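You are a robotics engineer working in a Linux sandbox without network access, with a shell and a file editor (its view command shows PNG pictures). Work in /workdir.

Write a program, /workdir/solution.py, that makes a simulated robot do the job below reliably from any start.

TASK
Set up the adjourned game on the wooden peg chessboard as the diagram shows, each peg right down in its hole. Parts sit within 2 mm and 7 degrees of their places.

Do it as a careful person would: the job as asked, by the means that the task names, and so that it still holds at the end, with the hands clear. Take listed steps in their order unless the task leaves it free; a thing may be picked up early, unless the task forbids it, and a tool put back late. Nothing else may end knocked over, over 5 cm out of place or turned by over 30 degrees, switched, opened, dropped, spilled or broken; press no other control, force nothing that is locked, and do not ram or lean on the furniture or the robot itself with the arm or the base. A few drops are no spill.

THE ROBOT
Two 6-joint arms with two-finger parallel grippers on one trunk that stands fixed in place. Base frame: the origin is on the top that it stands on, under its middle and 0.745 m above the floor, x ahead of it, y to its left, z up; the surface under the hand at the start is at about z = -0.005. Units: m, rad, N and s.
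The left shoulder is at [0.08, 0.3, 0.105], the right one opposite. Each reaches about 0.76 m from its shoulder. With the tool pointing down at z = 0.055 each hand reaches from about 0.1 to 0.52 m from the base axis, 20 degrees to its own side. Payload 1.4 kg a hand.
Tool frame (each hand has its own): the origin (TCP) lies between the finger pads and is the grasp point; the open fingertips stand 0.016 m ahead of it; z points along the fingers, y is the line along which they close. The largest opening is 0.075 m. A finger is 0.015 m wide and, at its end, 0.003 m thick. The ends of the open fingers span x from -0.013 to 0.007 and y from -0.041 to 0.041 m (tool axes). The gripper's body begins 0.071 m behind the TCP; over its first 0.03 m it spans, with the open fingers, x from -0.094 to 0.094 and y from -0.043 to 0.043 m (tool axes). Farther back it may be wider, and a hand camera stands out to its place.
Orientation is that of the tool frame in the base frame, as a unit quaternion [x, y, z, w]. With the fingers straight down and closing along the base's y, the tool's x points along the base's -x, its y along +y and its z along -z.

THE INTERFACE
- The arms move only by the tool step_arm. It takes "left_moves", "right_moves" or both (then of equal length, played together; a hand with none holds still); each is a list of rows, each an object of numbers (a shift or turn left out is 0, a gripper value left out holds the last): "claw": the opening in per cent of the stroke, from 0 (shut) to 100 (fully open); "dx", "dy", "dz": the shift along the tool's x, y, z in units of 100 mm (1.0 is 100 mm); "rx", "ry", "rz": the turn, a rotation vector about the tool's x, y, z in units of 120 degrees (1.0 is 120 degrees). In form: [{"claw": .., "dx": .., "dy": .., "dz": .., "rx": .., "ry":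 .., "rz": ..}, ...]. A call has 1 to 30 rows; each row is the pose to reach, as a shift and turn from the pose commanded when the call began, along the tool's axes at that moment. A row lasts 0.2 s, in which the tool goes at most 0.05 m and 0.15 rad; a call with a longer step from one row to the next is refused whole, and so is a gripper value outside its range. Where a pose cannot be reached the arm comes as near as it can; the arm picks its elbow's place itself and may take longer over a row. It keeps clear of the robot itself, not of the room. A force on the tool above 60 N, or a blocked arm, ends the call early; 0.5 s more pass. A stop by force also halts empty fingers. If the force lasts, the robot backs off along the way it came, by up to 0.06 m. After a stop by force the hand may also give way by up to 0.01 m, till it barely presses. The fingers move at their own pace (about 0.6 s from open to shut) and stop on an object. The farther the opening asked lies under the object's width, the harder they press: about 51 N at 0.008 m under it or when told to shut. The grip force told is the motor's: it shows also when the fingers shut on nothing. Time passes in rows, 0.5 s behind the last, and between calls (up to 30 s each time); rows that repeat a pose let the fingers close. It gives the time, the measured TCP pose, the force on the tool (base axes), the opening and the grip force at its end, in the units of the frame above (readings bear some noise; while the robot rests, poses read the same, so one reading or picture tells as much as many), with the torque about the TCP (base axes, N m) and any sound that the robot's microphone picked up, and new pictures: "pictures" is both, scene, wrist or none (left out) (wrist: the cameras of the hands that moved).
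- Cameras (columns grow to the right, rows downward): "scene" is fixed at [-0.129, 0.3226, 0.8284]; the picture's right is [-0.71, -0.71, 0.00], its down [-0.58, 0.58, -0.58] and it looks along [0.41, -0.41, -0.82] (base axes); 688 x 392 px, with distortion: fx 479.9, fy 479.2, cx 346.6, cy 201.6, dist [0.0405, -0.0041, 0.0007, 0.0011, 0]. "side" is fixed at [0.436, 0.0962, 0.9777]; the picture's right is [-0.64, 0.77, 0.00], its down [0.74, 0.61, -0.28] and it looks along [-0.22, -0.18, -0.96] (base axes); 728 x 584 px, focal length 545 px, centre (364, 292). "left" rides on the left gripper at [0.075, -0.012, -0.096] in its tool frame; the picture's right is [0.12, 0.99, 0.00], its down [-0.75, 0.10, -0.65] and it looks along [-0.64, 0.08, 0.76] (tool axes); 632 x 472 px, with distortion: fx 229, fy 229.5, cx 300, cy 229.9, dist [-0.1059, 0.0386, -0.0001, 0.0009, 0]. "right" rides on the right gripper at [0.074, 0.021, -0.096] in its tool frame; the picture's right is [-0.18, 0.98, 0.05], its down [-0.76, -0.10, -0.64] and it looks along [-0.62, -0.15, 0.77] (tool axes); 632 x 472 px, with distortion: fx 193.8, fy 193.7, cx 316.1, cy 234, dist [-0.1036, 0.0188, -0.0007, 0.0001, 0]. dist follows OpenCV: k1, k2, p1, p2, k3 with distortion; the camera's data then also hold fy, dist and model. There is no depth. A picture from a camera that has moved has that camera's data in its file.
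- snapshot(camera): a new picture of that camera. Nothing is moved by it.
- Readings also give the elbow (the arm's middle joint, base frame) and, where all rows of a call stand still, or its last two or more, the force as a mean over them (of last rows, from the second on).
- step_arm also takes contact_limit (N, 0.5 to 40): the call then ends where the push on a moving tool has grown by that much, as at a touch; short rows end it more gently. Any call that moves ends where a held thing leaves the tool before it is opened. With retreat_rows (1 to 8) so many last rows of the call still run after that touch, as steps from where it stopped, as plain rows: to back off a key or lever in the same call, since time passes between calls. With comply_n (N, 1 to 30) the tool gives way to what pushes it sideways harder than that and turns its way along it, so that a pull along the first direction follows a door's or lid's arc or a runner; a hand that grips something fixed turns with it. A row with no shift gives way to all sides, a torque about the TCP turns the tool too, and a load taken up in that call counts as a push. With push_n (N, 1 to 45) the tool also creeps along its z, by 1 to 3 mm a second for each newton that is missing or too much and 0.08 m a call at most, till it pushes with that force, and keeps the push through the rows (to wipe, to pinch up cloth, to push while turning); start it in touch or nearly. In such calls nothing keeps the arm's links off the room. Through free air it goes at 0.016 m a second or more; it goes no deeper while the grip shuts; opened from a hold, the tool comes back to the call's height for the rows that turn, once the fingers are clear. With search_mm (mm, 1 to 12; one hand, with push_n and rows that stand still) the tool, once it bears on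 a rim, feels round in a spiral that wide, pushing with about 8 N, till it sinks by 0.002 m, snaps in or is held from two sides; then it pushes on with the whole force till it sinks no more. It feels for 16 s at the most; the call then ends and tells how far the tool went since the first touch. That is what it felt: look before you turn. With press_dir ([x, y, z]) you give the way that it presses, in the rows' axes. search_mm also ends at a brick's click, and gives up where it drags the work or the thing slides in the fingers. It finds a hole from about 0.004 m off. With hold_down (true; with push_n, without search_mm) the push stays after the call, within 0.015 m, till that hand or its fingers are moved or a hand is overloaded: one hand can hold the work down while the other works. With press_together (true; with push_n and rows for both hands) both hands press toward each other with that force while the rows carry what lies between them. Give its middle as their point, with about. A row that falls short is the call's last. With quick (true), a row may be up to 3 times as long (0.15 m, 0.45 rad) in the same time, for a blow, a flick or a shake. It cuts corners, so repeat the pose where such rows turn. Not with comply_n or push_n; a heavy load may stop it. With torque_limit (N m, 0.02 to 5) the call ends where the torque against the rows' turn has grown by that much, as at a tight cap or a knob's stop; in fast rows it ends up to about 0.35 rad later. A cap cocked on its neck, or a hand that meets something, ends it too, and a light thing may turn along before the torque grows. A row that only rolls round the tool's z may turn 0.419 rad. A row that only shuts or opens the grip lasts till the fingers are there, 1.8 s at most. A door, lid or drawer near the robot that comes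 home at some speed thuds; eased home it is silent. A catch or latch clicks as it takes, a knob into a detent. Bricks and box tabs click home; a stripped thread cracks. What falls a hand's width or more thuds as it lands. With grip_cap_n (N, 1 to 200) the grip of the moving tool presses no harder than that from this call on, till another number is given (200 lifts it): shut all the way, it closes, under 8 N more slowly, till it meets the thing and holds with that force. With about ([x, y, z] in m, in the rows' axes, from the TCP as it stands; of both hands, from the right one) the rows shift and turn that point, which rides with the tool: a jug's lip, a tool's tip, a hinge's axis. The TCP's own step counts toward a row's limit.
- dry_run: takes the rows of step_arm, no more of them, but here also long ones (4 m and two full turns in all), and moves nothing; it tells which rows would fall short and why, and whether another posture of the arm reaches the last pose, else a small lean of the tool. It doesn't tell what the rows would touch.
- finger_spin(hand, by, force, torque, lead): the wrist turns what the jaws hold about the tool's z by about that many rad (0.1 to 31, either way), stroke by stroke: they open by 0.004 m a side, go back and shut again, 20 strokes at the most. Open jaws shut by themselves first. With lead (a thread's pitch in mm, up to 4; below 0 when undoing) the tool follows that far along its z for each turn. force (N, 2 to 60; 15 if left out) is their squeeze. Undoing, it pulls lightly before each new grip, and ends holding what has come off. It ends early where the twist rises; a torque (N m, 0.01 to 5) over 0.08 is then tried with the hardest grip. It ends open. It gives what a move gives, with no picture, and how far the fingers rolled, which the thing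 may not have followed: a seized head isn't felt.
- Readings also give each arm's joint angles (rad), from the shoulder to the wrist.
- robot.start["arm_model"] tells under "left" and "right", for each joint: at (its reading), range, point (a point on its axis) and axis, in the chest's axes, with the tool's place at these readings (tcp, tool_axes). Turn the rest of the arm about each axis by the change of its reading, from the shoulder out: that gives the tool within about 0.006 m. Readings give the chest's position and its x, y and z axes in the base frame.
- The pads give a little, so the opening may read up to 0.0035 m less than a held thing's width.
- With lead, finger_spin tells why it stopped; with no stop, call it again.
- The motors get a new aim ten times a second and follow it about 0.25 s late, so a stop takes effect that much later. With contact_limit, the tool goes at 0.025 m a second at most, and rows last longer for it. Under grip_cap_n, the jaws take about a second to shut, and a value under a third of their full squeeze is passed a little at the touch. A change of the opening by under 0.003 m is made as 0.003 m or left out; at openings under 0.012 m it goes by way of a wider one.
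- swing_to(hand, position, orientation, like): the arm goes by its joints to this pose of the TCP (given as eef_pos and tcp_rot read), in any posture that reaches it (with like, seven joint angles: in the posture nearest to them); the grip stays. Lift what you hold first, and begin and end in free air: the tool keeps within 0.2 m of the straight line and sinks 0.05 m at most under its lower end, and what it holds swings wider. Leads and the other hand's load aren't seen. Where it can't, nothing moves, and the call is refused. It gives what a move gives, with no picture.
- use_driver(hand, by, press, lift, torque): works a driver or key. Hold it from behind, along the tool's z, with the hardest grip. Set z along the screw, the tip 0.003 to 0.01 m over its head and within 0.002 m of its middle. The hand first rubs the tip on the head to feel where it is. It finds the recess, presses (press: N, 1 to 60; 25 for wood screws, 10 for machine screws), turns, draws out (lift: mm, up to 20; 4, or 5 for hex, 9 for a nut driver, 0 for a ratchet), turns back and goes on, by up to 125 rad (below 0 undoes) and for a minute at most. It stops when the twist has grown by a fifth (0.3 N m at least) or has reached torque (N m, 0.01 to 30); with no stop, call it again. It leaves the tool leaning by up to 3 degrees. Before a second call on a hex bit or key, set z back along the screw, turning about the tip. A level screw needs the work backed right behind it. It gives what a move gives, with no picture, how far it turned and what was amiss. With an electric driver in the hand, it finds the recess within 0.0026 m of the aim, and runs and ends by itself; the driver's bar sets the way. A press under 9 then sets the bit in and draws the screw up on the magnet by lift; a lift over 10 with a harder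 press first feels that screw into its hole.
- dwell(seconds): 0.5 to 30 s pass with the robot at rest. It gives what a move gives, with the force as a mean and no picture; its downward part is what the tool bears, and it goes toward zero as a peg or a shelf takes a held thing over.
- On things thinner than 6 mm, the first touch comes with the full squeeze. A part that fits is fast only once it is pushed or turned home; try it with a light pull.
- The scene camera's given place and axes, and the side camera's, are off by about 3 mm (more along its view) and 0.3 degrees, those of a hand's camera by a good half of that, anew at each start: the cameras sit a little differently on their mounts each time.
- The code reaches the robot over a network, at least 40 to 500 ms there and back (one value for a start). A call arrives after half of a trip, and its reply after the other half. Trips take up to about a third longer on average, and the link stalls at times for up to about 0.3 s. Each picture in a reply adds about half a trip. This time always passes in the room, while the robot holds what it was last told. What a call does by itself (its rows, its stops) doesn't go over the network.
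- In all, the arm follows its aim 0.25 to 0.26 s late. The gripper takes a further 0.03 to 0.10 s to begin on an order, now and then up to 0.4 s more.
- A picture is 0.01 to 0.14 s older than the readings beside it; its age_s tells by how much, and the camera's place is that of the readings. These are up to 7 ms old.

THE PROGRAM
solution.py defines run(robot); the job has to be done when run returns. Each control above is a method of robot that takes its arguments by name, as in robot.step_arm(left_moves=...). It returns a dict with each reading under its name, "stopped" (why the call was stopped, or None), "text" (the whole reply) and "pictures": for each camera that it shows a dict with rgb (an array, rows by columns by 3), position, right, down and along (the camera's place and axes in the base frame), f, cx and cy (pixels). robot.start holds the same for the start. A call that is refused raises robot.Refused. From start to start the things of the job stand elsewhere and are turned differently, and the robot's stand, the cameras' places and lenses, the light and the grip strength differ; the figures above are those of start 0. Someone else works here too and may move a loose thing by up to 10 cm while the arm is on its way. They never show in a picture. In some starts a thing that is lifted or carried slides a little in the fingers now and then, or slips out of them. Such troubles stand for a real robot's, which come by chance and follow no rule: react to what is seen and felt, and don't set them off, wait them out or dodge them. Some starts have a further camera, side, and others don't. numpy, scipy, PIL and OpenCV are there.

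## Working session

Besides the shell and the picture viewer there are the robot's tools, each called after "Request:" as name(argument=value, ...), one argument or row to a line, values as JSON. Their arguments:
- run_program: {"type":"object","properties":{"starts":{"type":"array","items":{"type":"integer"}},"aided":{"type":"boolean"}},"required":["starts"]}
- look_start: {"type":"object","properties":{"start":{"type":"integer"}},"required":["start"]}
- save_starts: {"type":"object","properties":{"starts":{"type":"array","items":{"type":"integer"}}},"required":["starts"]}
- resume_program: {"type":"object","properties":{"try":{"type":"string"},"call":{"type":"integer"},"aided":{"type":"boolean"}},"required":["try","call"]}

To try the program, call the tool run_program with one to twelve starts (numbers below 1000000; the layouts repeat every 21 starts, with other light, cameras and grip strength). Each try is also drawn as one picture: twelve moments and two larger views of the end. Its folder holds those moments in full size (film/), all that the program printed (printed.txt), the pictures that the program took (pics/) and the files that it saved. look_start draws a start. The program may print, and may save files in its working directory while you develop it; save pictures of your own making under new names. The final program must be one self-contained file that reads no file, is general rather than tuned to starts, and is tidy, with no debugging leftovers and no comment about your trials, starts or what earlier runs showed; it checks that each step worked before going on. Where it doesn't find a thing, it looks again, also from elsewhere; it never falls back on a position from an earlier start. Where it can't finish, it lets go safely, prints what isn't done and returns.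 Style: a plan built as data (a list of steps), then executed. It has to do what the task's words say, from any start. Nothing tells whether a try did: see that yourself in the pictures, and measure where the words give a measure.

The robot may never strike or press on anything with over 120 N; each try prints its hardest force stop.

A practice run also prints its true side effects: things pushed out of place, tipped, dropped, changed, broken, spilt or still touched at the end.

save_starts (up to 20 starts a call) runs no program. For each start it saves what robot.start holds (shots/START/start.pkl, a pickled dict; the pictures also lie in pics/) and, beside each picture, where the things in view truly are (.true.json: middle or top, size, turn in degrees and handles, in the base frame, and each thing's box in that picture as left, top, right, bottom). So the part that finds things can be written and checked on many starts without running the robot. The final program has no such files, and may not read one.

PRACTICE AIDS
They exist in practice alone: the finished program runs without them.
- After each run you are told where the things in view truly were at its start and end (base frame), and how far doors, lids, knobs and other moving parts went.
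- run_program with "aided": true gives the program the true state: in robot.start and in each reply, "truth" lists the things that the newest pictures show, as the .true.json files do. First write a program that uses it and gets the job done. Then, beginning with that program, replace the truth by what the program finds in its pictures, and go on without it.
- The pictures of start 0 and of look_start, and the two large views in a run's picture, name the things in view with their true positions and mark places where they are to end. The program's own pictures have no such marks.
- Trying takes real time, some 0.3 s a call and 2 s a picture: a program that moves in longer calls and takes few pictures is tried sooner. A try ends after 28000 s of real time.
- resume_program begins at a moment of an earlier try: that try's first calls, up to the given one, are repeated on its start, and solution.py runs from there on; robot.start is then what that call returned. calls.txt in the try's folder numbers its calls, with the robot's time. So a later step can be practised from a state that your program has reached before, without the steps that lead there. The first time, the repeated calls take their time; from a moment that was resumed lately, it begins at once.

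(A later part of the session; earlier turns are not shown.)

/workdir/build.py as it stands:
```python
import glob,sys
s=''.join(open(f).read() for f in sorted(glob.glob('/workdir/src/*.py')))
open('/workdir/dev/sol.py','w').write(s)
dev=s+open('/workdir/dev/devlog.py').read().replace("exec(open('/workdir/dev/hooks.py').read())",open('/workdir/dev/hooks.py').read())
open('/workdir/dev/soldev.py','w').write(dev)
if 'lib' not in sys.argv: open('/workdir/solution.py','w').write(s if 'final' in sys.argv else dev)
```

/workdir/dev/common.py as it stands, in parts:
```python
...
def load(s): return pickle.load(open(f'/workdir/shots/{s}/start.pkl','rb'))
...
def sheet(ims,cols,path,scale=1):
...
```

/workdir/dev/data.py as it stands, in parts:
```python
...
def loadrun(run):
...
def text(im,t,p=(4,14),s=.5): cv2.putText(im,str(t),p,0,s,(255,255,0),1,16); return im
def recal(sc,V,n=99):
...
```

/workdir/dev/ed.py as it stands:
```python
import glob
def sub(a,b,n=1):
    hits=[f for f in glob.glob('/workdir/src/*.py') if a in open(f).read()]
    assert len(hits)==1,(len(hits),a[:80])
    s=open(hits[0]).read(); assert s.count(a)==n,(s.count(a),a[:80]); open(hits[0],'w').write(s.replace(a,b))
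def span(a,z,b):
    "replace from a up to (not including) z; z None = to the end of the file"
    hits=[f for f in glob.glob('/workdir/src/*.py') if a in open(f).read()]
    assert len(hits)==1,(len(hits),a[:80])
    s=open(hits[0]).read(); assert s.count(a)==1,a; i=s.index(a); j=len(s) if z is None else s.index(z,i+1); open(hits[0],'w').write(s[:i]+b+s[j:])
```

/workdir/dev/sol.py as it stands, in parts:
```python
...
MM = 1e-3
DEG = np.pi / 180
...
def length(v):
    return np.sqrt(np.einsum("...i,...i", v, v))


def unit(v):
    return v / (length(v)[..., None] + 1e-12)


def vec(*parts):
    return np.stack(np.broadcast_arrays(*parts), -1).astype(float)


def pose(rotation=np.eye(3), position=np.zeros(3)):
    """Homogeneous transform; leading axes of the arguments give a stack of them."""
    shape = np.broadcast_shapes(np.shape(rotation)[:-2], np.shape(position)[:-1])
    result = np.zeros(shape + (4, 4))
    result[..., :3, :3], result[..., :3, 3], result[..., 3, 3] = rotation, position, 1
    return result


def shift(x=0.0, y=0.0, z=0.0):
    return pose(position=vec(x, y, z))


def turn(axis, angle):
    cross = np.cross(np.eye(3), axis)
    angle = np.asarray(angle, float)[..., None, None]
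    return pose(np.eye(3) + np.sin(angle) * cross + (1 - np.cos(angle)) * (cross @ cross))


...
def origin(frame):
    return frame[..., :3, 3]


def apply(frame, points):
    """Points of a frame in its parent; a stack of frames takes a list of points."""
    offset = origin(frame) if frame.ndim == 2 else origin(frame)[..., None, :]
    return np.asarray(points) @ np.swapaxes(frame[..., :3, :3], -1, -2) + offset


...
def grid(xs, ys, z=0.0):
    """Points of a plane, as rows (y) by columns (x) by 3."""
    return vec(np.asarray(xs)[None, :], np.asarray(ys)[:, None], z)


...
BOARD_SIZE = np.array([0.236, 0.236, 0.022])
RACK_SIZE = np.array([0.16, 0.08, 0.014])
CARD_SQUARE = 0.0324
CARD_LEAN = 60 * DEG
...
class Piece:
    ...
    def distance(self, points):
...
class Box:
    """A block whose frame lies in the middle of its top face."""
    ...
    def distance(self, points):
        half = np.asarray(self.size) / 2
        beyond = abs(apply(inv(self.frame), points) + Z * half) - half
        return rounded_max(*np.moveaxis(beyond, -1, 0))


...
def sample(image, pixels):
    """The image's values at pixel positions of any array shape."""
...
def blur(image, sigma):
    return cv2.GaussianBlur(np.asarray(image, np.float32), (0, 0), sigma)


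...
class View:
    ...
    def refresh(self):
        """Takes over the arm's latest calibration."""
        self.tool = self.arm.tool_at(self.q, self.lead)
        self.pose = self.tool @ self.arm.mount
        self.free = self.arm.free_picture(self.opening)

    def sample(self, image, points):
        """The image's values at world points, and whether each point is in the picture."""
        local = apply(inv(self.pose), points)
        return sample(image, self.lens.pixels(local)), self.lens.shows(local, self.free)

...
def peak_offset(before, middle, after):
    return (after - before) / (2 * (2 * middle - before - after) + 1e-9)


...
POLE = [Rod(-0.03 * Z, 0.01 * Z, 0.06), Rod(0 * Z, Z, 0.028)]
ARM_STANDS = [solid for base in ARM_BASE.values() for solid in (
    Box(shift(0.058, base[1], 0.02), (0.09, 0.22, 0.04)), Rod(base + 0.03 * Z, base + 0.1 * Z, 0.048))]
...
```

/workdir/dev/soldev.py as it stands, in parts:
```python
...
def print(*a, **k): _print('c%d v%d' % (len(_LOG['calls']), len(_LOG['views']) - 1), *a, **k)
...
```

View /workdir/v/a.png

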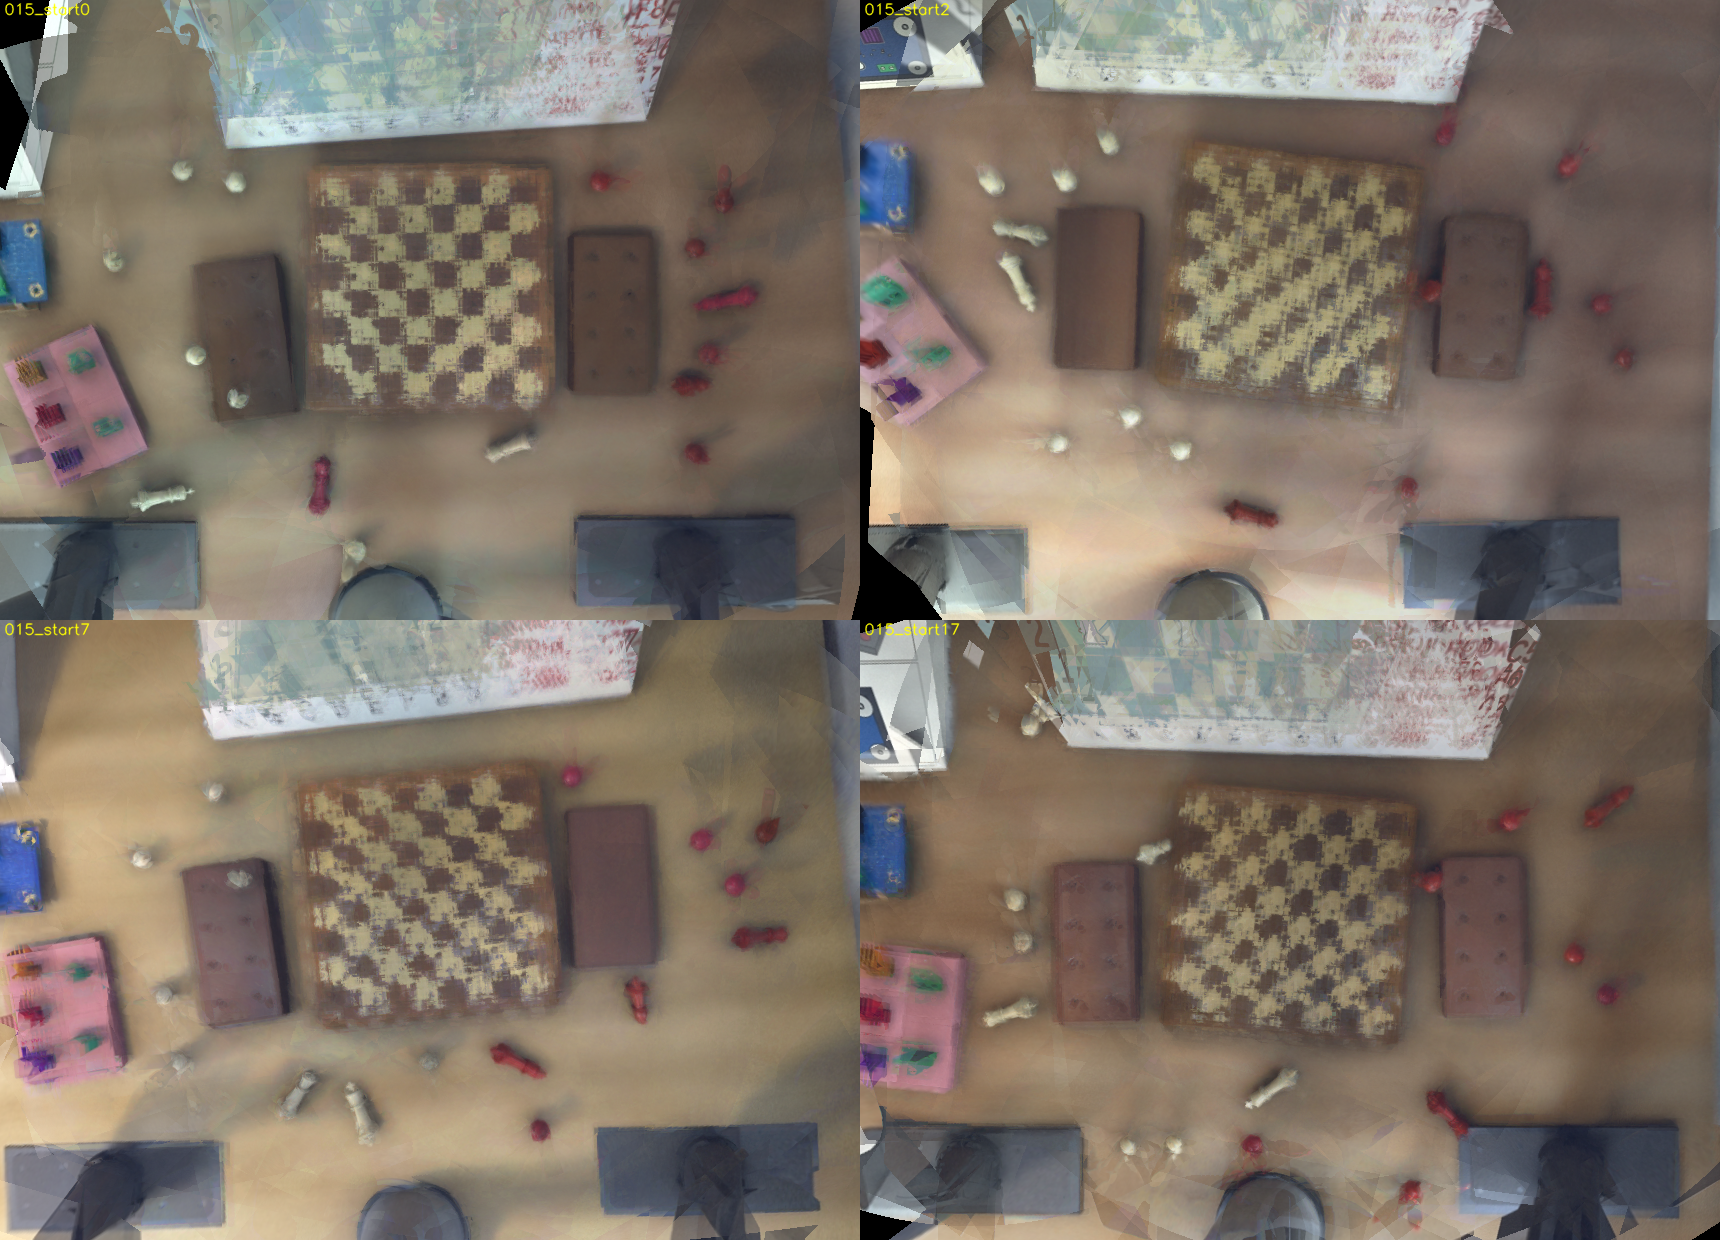

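View /workdir/v/b.png

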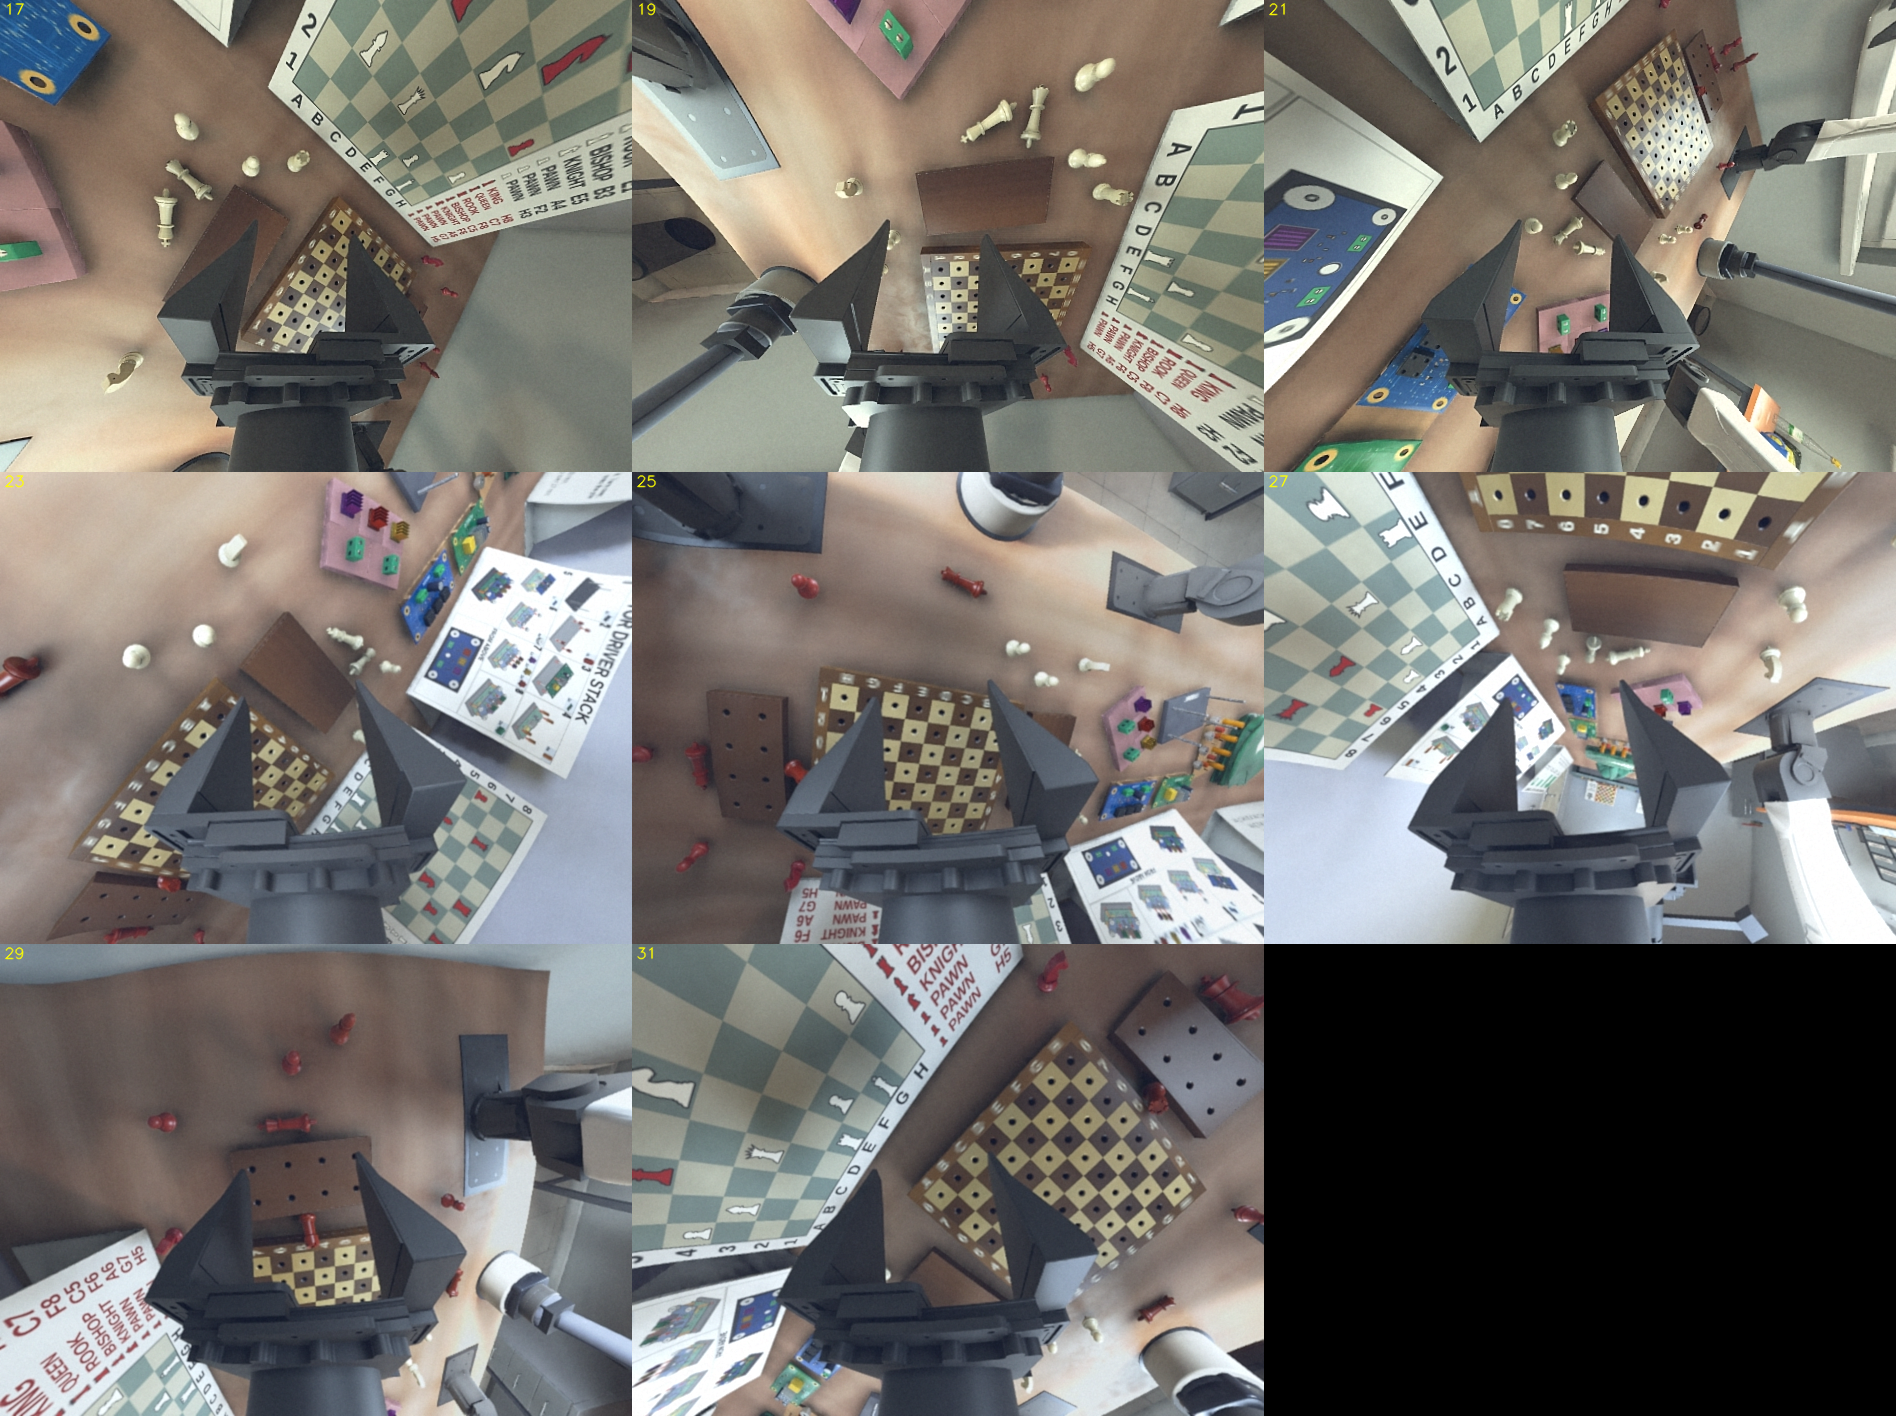

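```bash
cd /workdir && cat > src/40_table.py <<'E'


# ---------------------------------------------------------------- racks and clutter

def mosaic(views, points):
    """Log colour of each point, relative to the table's, as the median over the views."""
    layers = []
    for arm in {view.arm for view in views}:
        own = []
        for view in (view for view in views if view.arm is arm):
            colours, seen = view.sample(np.log(blur(view.rgb, 0.7) + 10), points)
            sight = origin(view.pose) - points
            colours[~seen | (length(sight) > 0.45) | (unit(sight)[..., 2] < 0.5)] = np.nan
            own.append(colours)
        layers.extend(own - np.nanmedian(np.array(own)[:, ::4, ::4], (0, 1, 2)))
    layers = np.sort(layers, 0)
    count = np.isfinite(layers).sum(0, keepdims=True)
    middle = [np.take_along_axis(layers, count * k // 8, 0)[0] for k in (3, 4, 5)]
    return np.nan_to_num(np.mean(middle, 0))


def find_racks(colours, points, free):
    """The two rectangles of a rack's size whose outlines show best on a mosaic."""
    step = points[0, 1, 0] - points[0, 0, 0]
    down, across = np.gradient(blur(colours, 0.8), step / MM, axis=(0, 1))
    edges = ((across + 1j * down) ** 2).sum(-1)
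    edges *= free / (abs(edges) + 3e-4)
    edges -= blur(edges.real, 3) + 1j * blur(edges.imag, 3)
    span = np.arange(-0.095 // step, -(-0.095 // step) + 1) * step
    yaws, scores = np.arange(0, 180, 1.5) * DEG, []
    for yaw in yaws:
        beyond = abs(apply(turn(Z, -yaw), grid(span, span))) - RACK_SIZE / 2
        ends, sides = (np.exp(-(beyond[..., k] / 0.0015) ** 2) * (beyond[..., 1 - k] < 0)
                       for k in (0, 1))
        scores.append(cv2.filter2D((edges * np.exp(-2j * yaw)).real.astype(np.float32), -1,
                                   ends / ends.sum() - sides / sides.sum()))
    best, racks = np.max(scores, 0) * free, []
    while len(racks) < 2 and best.max() > 0.3:
        cell = np.unravel_index(best.argmax(), best.shape)
        yaw = yaws[np.argmax([score[cell] for score in scores])]
        racks.append(Box(pose(position=points[cell]) @ turn(Z, yaw), RACK_SIZE))
        racks[-1].s = best.max()
        best[racks[-1].distance(points) < 0.035] = 0
    print(best.max())
    return racks


def find_clutter(colours, points, free):
    """Boxes round whatever is wider than a piece and not of the table's colour."""
    red, green, blue = np.moveaxis(colours, -1, 0)
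    odd = free & (np.hypot((red + blue - 2 * green) / 0.22, (blue - red) / 0.8) > 1)
    width = int(0.03 / (points[0, 1, 0] - points[0, 0, 0]))
    odd = ndimage.binary_opening(ndimage.binary_fill_holes(odd), np.ones((width, width)))
    labels, count = ndimage.label(odd)
    outlines = [cv2.minAreaRect(points[labels == k + 1][:, :2].astype(np.float32)) for k in range(count)]
    return [Box(shift(*middle, CLUTTER_HEIGHT) @ turn(Z, yaw * DEG), vec(*size, CLUTTER_HEIGHT))
            for middle, size, yaw in outlines]
E
cd dev && python - <<'E'
from ed import *
sub("CARD_SQUARE = 0.0324","CLUTTER_HEIGHT = 0.04\nCARD_SQUARE = 0.0324")
E
cd .. && python build.py lib && cd dev && cat >> data.py <<'E'
RUNS=[f'015_start{s}' for s in (0,2,3,7,9,10,13,14,17,18)]+[f'014_start{s}' for s in (1,5,6,8)]
def get(run):
    import os
    f=f'/workdir/runs/{run}/recal.pkl'
    sc,V=loadrun(run)
    if run.startswith('014'):
        if not os.path.exists(f):
            W=recal(sc,V); pickle.dump((sc.board,[a.terms for a in sc.arms],[w.board_in_camera for w in W]),open(f,'wb'))
        sc.board,T,B=pickle.load(open(f,'rb'))
        for a,t in zip(sc.arms,T): a.terms=t
        for v,b in zip(V,B): v.board_in_camera=b; v.refresh()
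    return sc,V
E
cat > a.py <<'E'
from data import *
import sys
ims=[]
for run in RUNS:
    sc,V=get(run); y0=sc.board[1,3]; t=time.time()
    G=grid(np.arange(0.04,0.6,.0015),y0+np.arange(-.43,.46,.0015),0.014)
    C=mosaic(V,G); free=np.min([b.distance(G) for b in [Box(sc.board,BOARD_SIZE)]+POLE+ARM_STANDS],0)>0.003
    R=find_racks(C,G,free); K=find_clutter(C,G,free&(np.min([b.distance(G) for b in R],0)>.004))
    print(run,[round(float(r.s),2) for r in R],len(K),round(time.time()-t,1))
    im=np.clip(np.exp(C)*[140,115,100],0,255).astype('u1')
    for b in R+K:
        P=apply(b.frame,np.array([[1,1,0],[1,-1,0],[-1,-1,0],[-1,1,0]])*b.size/2); uv=(P-G[0,0])[:,:2]/.0015
        for u in uv: cv2.circle(im,tuple(np.round(u*16).astype(int)),32,(0,255,0) if any(b is r for r in R) else (255,255,0),-1,16,4)
    ims.append(text(im.transpose(1,0,2)[::-1,::-1].copy(),run))
sheet(ims,3,'../v/a.png')
E
python a.py
```

```text
0.35531813
015_start0 [0.51, 0.38] 2 2.9
0.37707746
015_start2 [0.57, 0.47] 3 2.7
0.34320968
015_start3 [0.51, 0.46] 2 2.6
0.3807406
015_start7 [0.6, 0.48] 2 2.7
0.42841896
015_start9 [0.49, 0.44] 3 2.6
0.412285
015_start10 [0.5, 0.45] 3 2.8
0.4797738
015_start13 [0.61, 0.51] 3 2.8
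0.40905243
015_start14 [0.44, 0.42] 2 2.9
0.4060073
015_start17 [0.55, 0.44] 3 2.8
0.34375903
015_start18 [0.49, 0.45] 3 2.8
0.43790245
014_start1 [0.55, 0.47] 2 2.6
0.38027075
014_start5 [0.47, 0.46] 3 2.5
0.3768887
014_start6 [0.51, 0.43] 2 2.4
0.40695706
014_start8 [0.53, 0.51] 2 2.5
```

View /workdir/v/a.png

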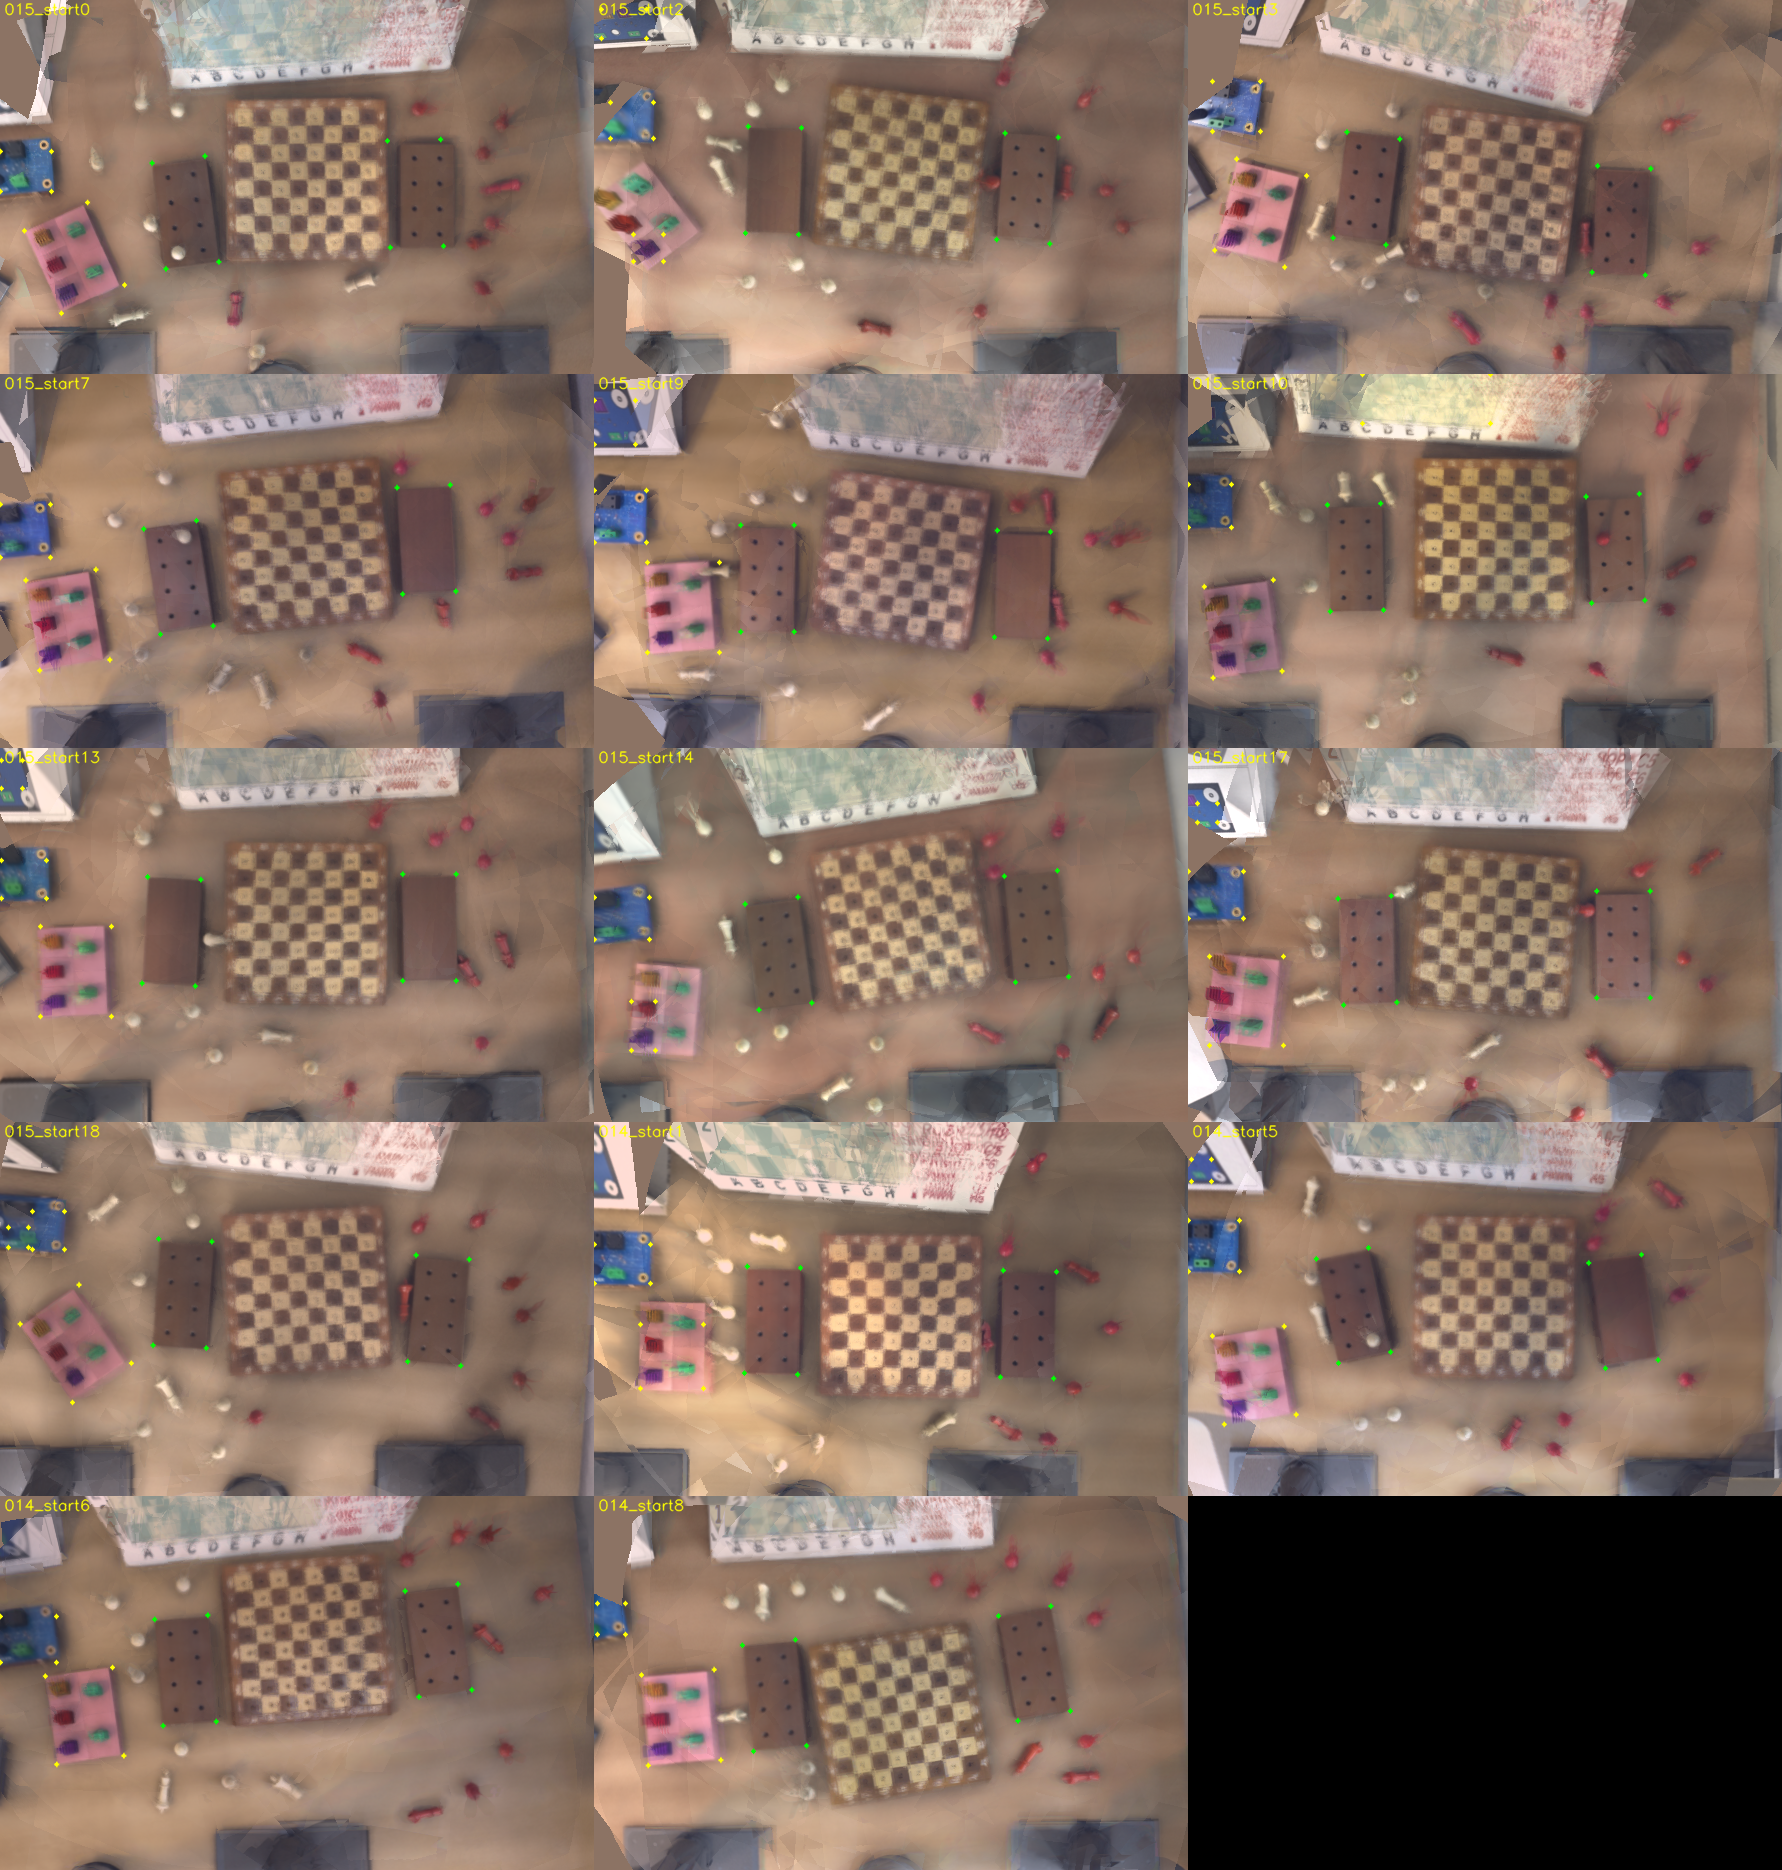

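```bash
cd /workdir && cat > src/40_table.py <<'E'


# ---------------------------------------------------------------- racks and trays

def edge_map(views, points):
    """Edges that the views agree on in a level plane, as complex numbers of twice their angle."""
    total, weights = 0, 1e-3
    for view in views:
        colours, seen = view.sample(np.log(blur(view.rgb, 0.7) + 10), points)
        down, across = np.gradient(blur(colours, 0.5), axis=(0, 1))
        edges = ((across + 1j * down) ** 2).sum(-1)
        sight = origin(view.pose) - points
        weight = ndimage.binary_erosion(seen) * sight[..., 2] / length(sight) ** 4
        total, weights = total + weight * edges / (abs(edges) + EPS), weights + weight
    edges = np.dstack([total.real, total.imag]) / weights[..., None]
    return blur(edges, 0.5) - blur(edges, 3)


def find_blocks(edges, points, size, count, taken):
    """Boxes of this size whose four top edges show best, apart from the solids in taken."""
    step = points[0, 1, 0] - points[0, 0, 0]
    span = np.arange(-0.095 // step, 1 - (-0.095 // step)) * step
    yaws, scores = np.arange(0, 180, 1.5) * DEG, []
    for yaw in yaws:
        along = edges @ np.float32([np.cos(2 * yaw), np.sin(2 * yaw)])
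        local, score = apply(turn(Z, -yaw), grid(span, span)), 1
        for k, side in itertools.product((0, 1), (-1, 1)):
            line = np.exp(-((local[..., k] - side * size[k] / 2) / 0.0015) ** 2) \
                * (abs(local[..., 1 - k]) < size[1 - k] / 2)
            score = score * np.maximum(cv2.filter2D(along, -1, (-1) ** k * line / line.sum()), 0.01)
        scores.append(score ** 0.25)
    best, blocks = np.max(scores, 0), []
    for _ in range(count):
        for solid in taken + blocks:
            best[solid.distance(points) < 0.4 * size[1]] = 0
        cell = np.unravel_index(best.argmax(), best.shape)
        yaw = yaws[np.argmax([score[cell] for score in scores])]
        blocks.append(Box(shift(*points[cell][:2], size[2]) @ turn(Z, yaw), size))
        blocks[-1].s = best.max()
    return blocks
E
python build.py lib && cd dev && cat > a.py <<'E'
from data import *
import sys
ims=[]; S.EPS=float(sys.argv[1])
for run in RUNS:
    sc,V=get(run); y0=sc.board[1,3]; t=time.time()
    G=grid(np.arange(0.04,0.6,.0015),y0+np.arange(-.43,.50,.0015),0.014)
    E=edge_map(V,G); T=[Box(sc.board,BOARD_SIZE)]+POLE+ARM_STANDS;  E*=(T[0].distance(G)>.002)[...,None]
    R=find_blocks(E,G,RACK_SIZE,3,T); K=find_blocks(E,G,vec(.135,.105,.014),2,T+R[:2])
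    print(run,[round(float(r.s),3) for r in R+K],round(time.time()-t,1))
    im=np.clip(np.dstack([np.hypot(E[...,0],E[...,1])]*3)*700,0,255).astype('u1')
    for b in R[:2]+K[:1]:
        P=apply(b.frame,np.array([[1,1,0],[1,-1,0],[-1,-1,0],[-1,1,0]])*b.size/2); uv=(P-G[0,0])[:,:2]/.0015
        for u in uv: cv2.circle(im,tuple(np.round(u*16).astype(int)),32,(0,255,0) if any(b is r for r in R) else (255,255,0),-1,16,4)
    ims.append(text(im.transpose(1,0,2)[::-1,::-1].copy(),run))
sheet(ims[:9],3,'../v/a.png')
E
python a.py 3e-3
```

```text
015_start0 [0.18, 0.163, 0.135, 0.159, 0.092] 12.7
015_start2 [0.19, 0.187, 0.094, 0.076, 0.067] 12.3
015_start3 [0.173, 0.17, 0.134, 0.133, 0.089] 11.7
015_start7 [0.229, 0.171, 0.147, 0.117, 0.065] 11.8
015_start9 [0.155, 0.139, 0.127, 0.117, 0.081] 11.3
015_start10 [0.173, 0.15, 0.146, 0.088, 0.088] 12.3
015_start13 [0.187, 0.174, 0.131, 0.126, 0.107] 12.3
015_start14 [0.151, 0.141, 0.117, 0.096, 0.094] 12.4
015_start17 [0.188, 0.133, 0.111, 0.118, 0.111] 12.2
015_start18 [0.207, 0.176, 0.115, 0.081, 0.069] 12.5
014_start1 [0.195, 0.173, 0.168, 0.099, 0.094] 11.2
014_start5 [0.202, 0.16, 0.138, 0.092, 0.072] 11.1
014_start6 [0.195, 0.173, 0.11, 0.111, 0.09] 11.4
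014_start8 [0.199, 0.191, 0.125, 0.154, 0.07] 11.7
```

View /workdir/v/a.png

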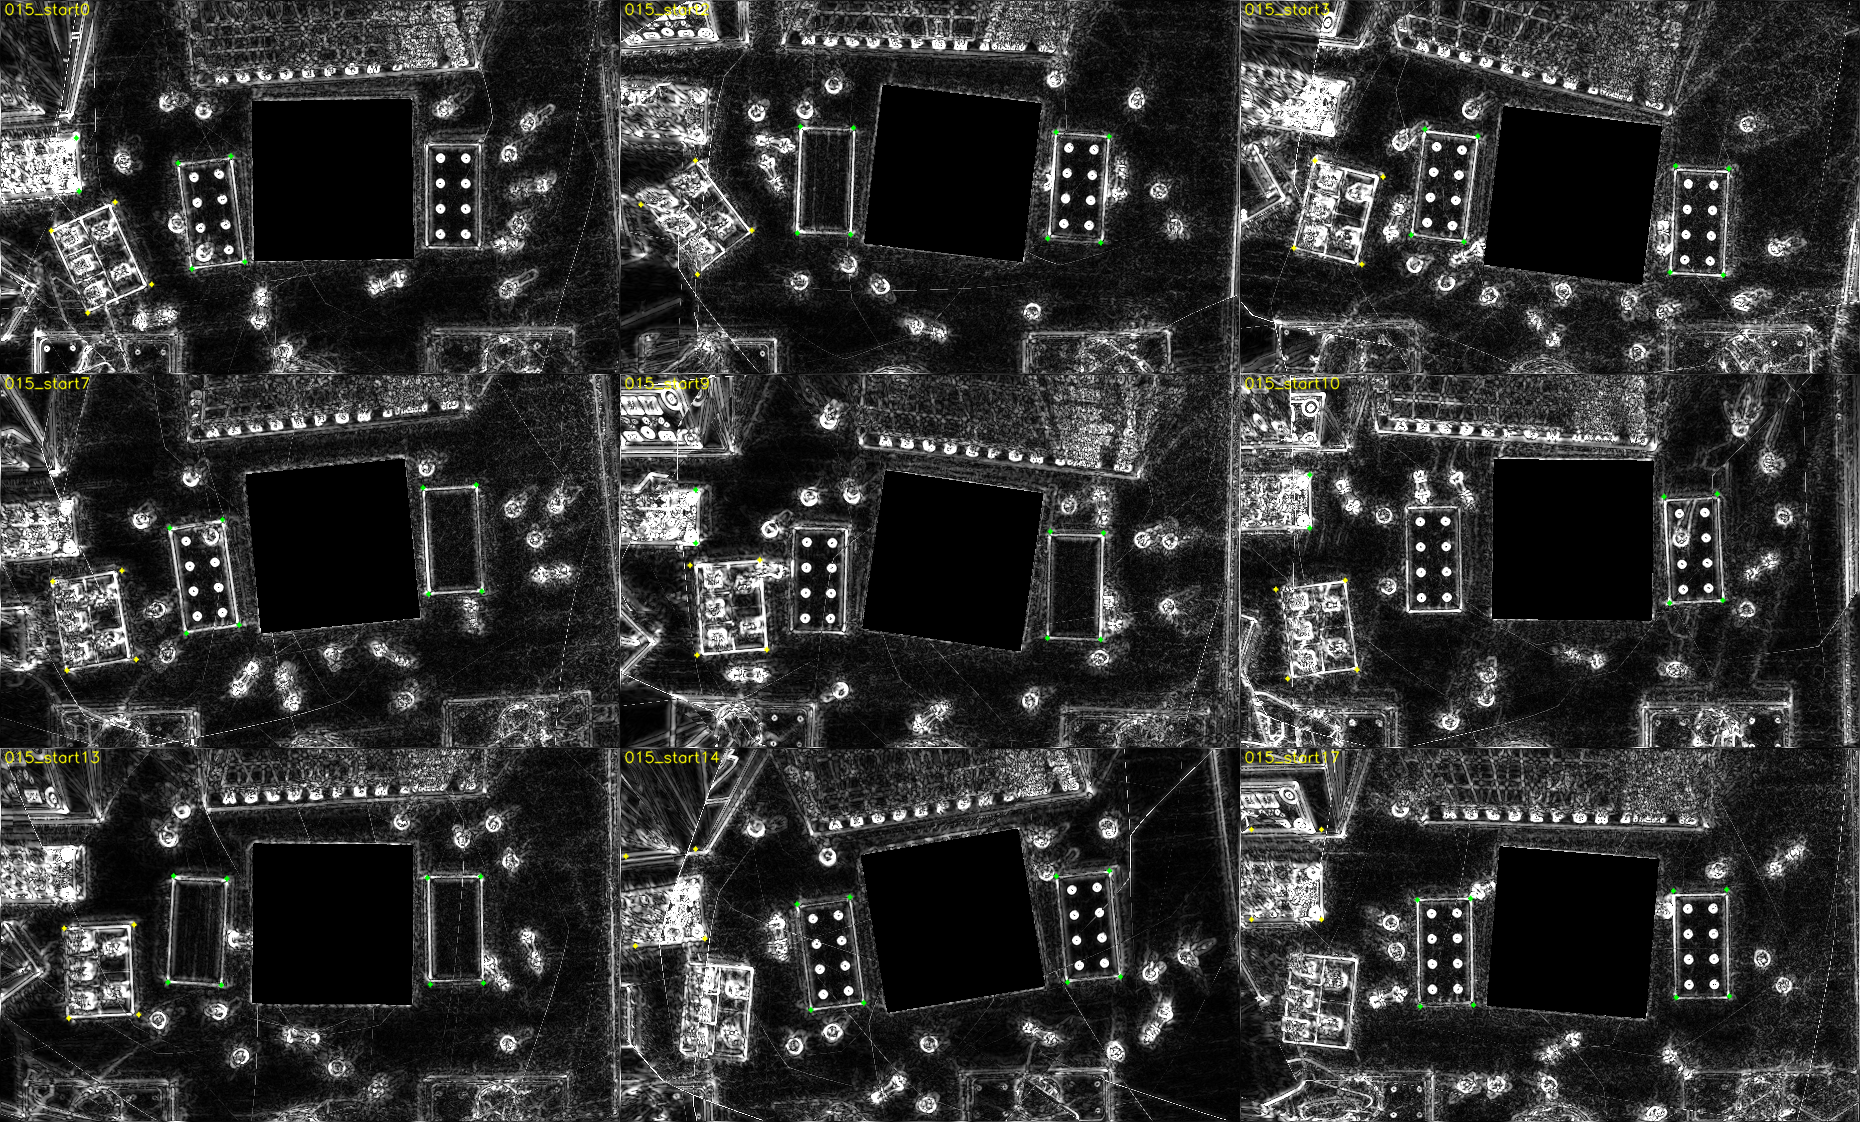

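```bash
cd /workdir/dev && python - <<'E'
from ed import *
span("def find_blocks(",None,'''def find_blocks(edges, points, size, count, taken):
    """Boxes of this size whose four top edges show best, apart from the solids in taken."""
    step, (rows, columns) = points[0, 1, 0] - points[0, 0, 0], points.shape[:2]
    border, run = int(length(size) / step / 2) + 1, np.linspace(-0.47, 0.47, 16)
    sides = np.array([vec(0.5, run, 0), vec(run, 0.5, 0), vec(-0.5, run, 0), vec(run, -0.5, 0)]) * size
    yaws = np.arange(0, 180) * DEG
    scores = np.ones((len(yaws), rows, columns), np.float32)
    for yaw, score in zip(yaws, scores):
        along = np.pad(edges @ np.float32([np.cos(2 * yaw), np.sin(2 * yaw)]), border)
        for k, side in enumerate(np.round(apply(turn(Z, yaw), sides) / step).astype(int) + border):
            total = sum(along[y:y + rows, x:x + columns] for x, y, _ in side)
            score *= np.maximum((-1) ** k * total / len(side), 0.01)
    best, blocks = scores.max(0) ** 0.25, []
    for _ in range(count):
        for solid in taken + blocks:
            best[solid.distance(points) < 0.4 * size[1]] = 0
        y, x = np.unravel_index(best.argmax(), best.shape)
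        if best[y, x] > 0.0:
            frame = shift(*points[y, x, :2], size[2]) @ turn(Z, yaws[scores[:, y, x].argmax()])
            blocks.append(Box(frame, size))
            blocks[-1].s = best.max()
    return blocks
''')
sub("RACK_SIZE = np.array([0.16, 0.08, 0.014])","RACK_SIZE = np.array([0.156, 0.078, 0.014])")
sub("+ EPS","+ 0.003")
E
cd .. && python build.py lib && cd dev && cat > a.py <<'E'
from data import *
from scipy.optimize import minimize
def meas(V,b):
    out=[]
    for z in (.008,.011,.014,.017,.020):
        G=apply(b.frame,grid(np.arange(-.09,.0901,.001),np.arange(-.06,.0601,.001))); G[...,2]=z
        E=edge_map(V,G)[...,0]; px=E[35:85].mean(0); py=-E[:,40:140].mean(1); r=[];s=0
        for p,c,h in((px,90,b.size[0]*500),(py,60,b.size[1]*500)):
            for sg in(-1,1):
                i=int(c+sg*h)-5; i+=p[i:i+11].argmax(); r.append(i-c+peak_offset(*p[i-1:i+2])); s+=p[i]
        out.append((s,z*1e3,r[1]-r[0],r[3]-r[2],(r[1]+r[0])/2,(r[2]+r[3])/2))
    return np.array(max(out)[1:])
for run in RUNS:
    sc,V=get(run); y0=sc.board[1,3]; t=time.time()
    G=grid(np.arange(0.04,0.6,.0015),y0+np.arange(-.43,.50,.0015),0.014)
    E=edge_map(V,G); T=[Box(sc.board,BOARD_SIZE)]+POLE+ARM_STANDS;  E*=(T[0].distance(G)>.002)[...,None]
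    R=find_blocks(E,G,RACK_SIZE,3,T); K=find_blocks(E,G,vec(.13,.098,.014),2,T+R[:2])
    print(run,[round(float(r.s),2) for r in R+K],round(time.time()-t,1),*[meas(V,b) for b in R[:2]+K[:1]])
E
python a.py
```

```text
015_start0 [0.26, 0.23, 0.12, 0.24, 0.1] 2.7 [ 14.  156.8  80.1   0.3   0.2] [ 14.  154.7  79.9   0.9   0.6] [ 14.  132.6  95.7   0.1   0.4]
015_start2 [0.26, 0.23, 0.13, 0.16, 0.1] 2.8 [ 14.  155.7  80.6   0.4   0.5] [ 14.  160.7  79.6   2.4  -0.6] [ 14.  127.1  96.2  -1.9   0.4]
015_start3 [0.3, 0.29, 0.12, 0.29, 0.09] 2.7 [ 14.  155.5  79.6   0.   -0.1] [ 14.  156.8  80.   -0.3   0.3] [ 14.  132.7  96.4  -0.5  -0.2]
015_start7 [0.28, 0.24, 0.12, 0.18, 0.1] 2.8 [ 14.  156.2  79.3  -0.2   0.3] [ 14.  156.1  80.4   0.6   1. ] [ 14.  132.6  95.7   0.5  -0.1]
015_start9 [0.23, 0.23, 0.13, 0.27, 0.22] 2.8 [ 14.  155.2  80.1  -0.4  -0.8] [ 14.  155.7  79.6   0.3  -0.4] [ 14.  132.6  96.5   0.2   0.2]
015_start10 [0.28, 0.23, 0.14, 0.24, 0.11] 2.9 [ 14.  155.9  80.2   0.3  -0.3] [ 14.  153.6  80.    0.4   0.7] [ 14.  131.6  95.9  -0.7  -0.6]
015_start13 [0.27, 0.22, 0.1, 0.23, 0.12] 2.7 [ 14.  155.2  79.6  -0.2  -0.3] [ 11.  159.6  80.6  -1.6  -0.5] [ 14.  132.   96.1  -0.1  -1.3]
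015_start14 [0.19, 0.19, 0.1, 0.22, 0.09] 2.7 [ 14.  156.4  80.   -0.5  -0.4] [ 14.  157.4  80.   -0.1   0.5] [ 14.  132.5  96.9   0.8   0.2]
015_start17 [0.26, 0.23, 0.1, 0.26, 0.17] 2.8 [ 14.  155.2  79.6   0.1   0.4] [ 14.  156.3  80.5   0.3  -1. ] [ 14.  132.   97.5   0.2   0.5]
015_start18 [0.23, 0.21, 0.09, 0.19, 0.08] 2.8 [ 14.  157.   81.1  -0.7   0.1] [ 14.  155.3  79.9  -0.4  -0.5] [ 14.  131.9  96.9   0.8   0.5]
014_start1 [0.3, 0.25, 0.14, 0.27, 0.14] 2.7 [ 14.  156.3  80.1  -0.2   0.8] [ 14.  155.8  79.6   0.2   0.2] [ 14.  132.3  97.1   0.3  -0.6]
014_start5 [0.25, 0.24, 0.09, 0.24, 0.11] 2.7 [ 14.  156.4  79.9   1.4   0.2] [ 11.  156.8  79.9   0.6  -0.9] [ 14.  131.6  95.9  -0.4   0.2]
014_start6 [0.27, 0.26, 0.1, 0.25, 0.1] 2.6 [ 14.  156.7  79.4   0.    0.1] [ 14.  156.9  79.7   0.8  -0.5] [ 14.  132.3  96.   -0.5  -0.5]
014_start8 [0.28, 0.21, 0.2, 0.27, 0.08] 2.8 [ 14.  155.7  80.3  -0.5  -0. ] [ 14.  157.7  79.8   0.9   0.3] [ 14.  132.7  98.3   0.2  -0.1]
```

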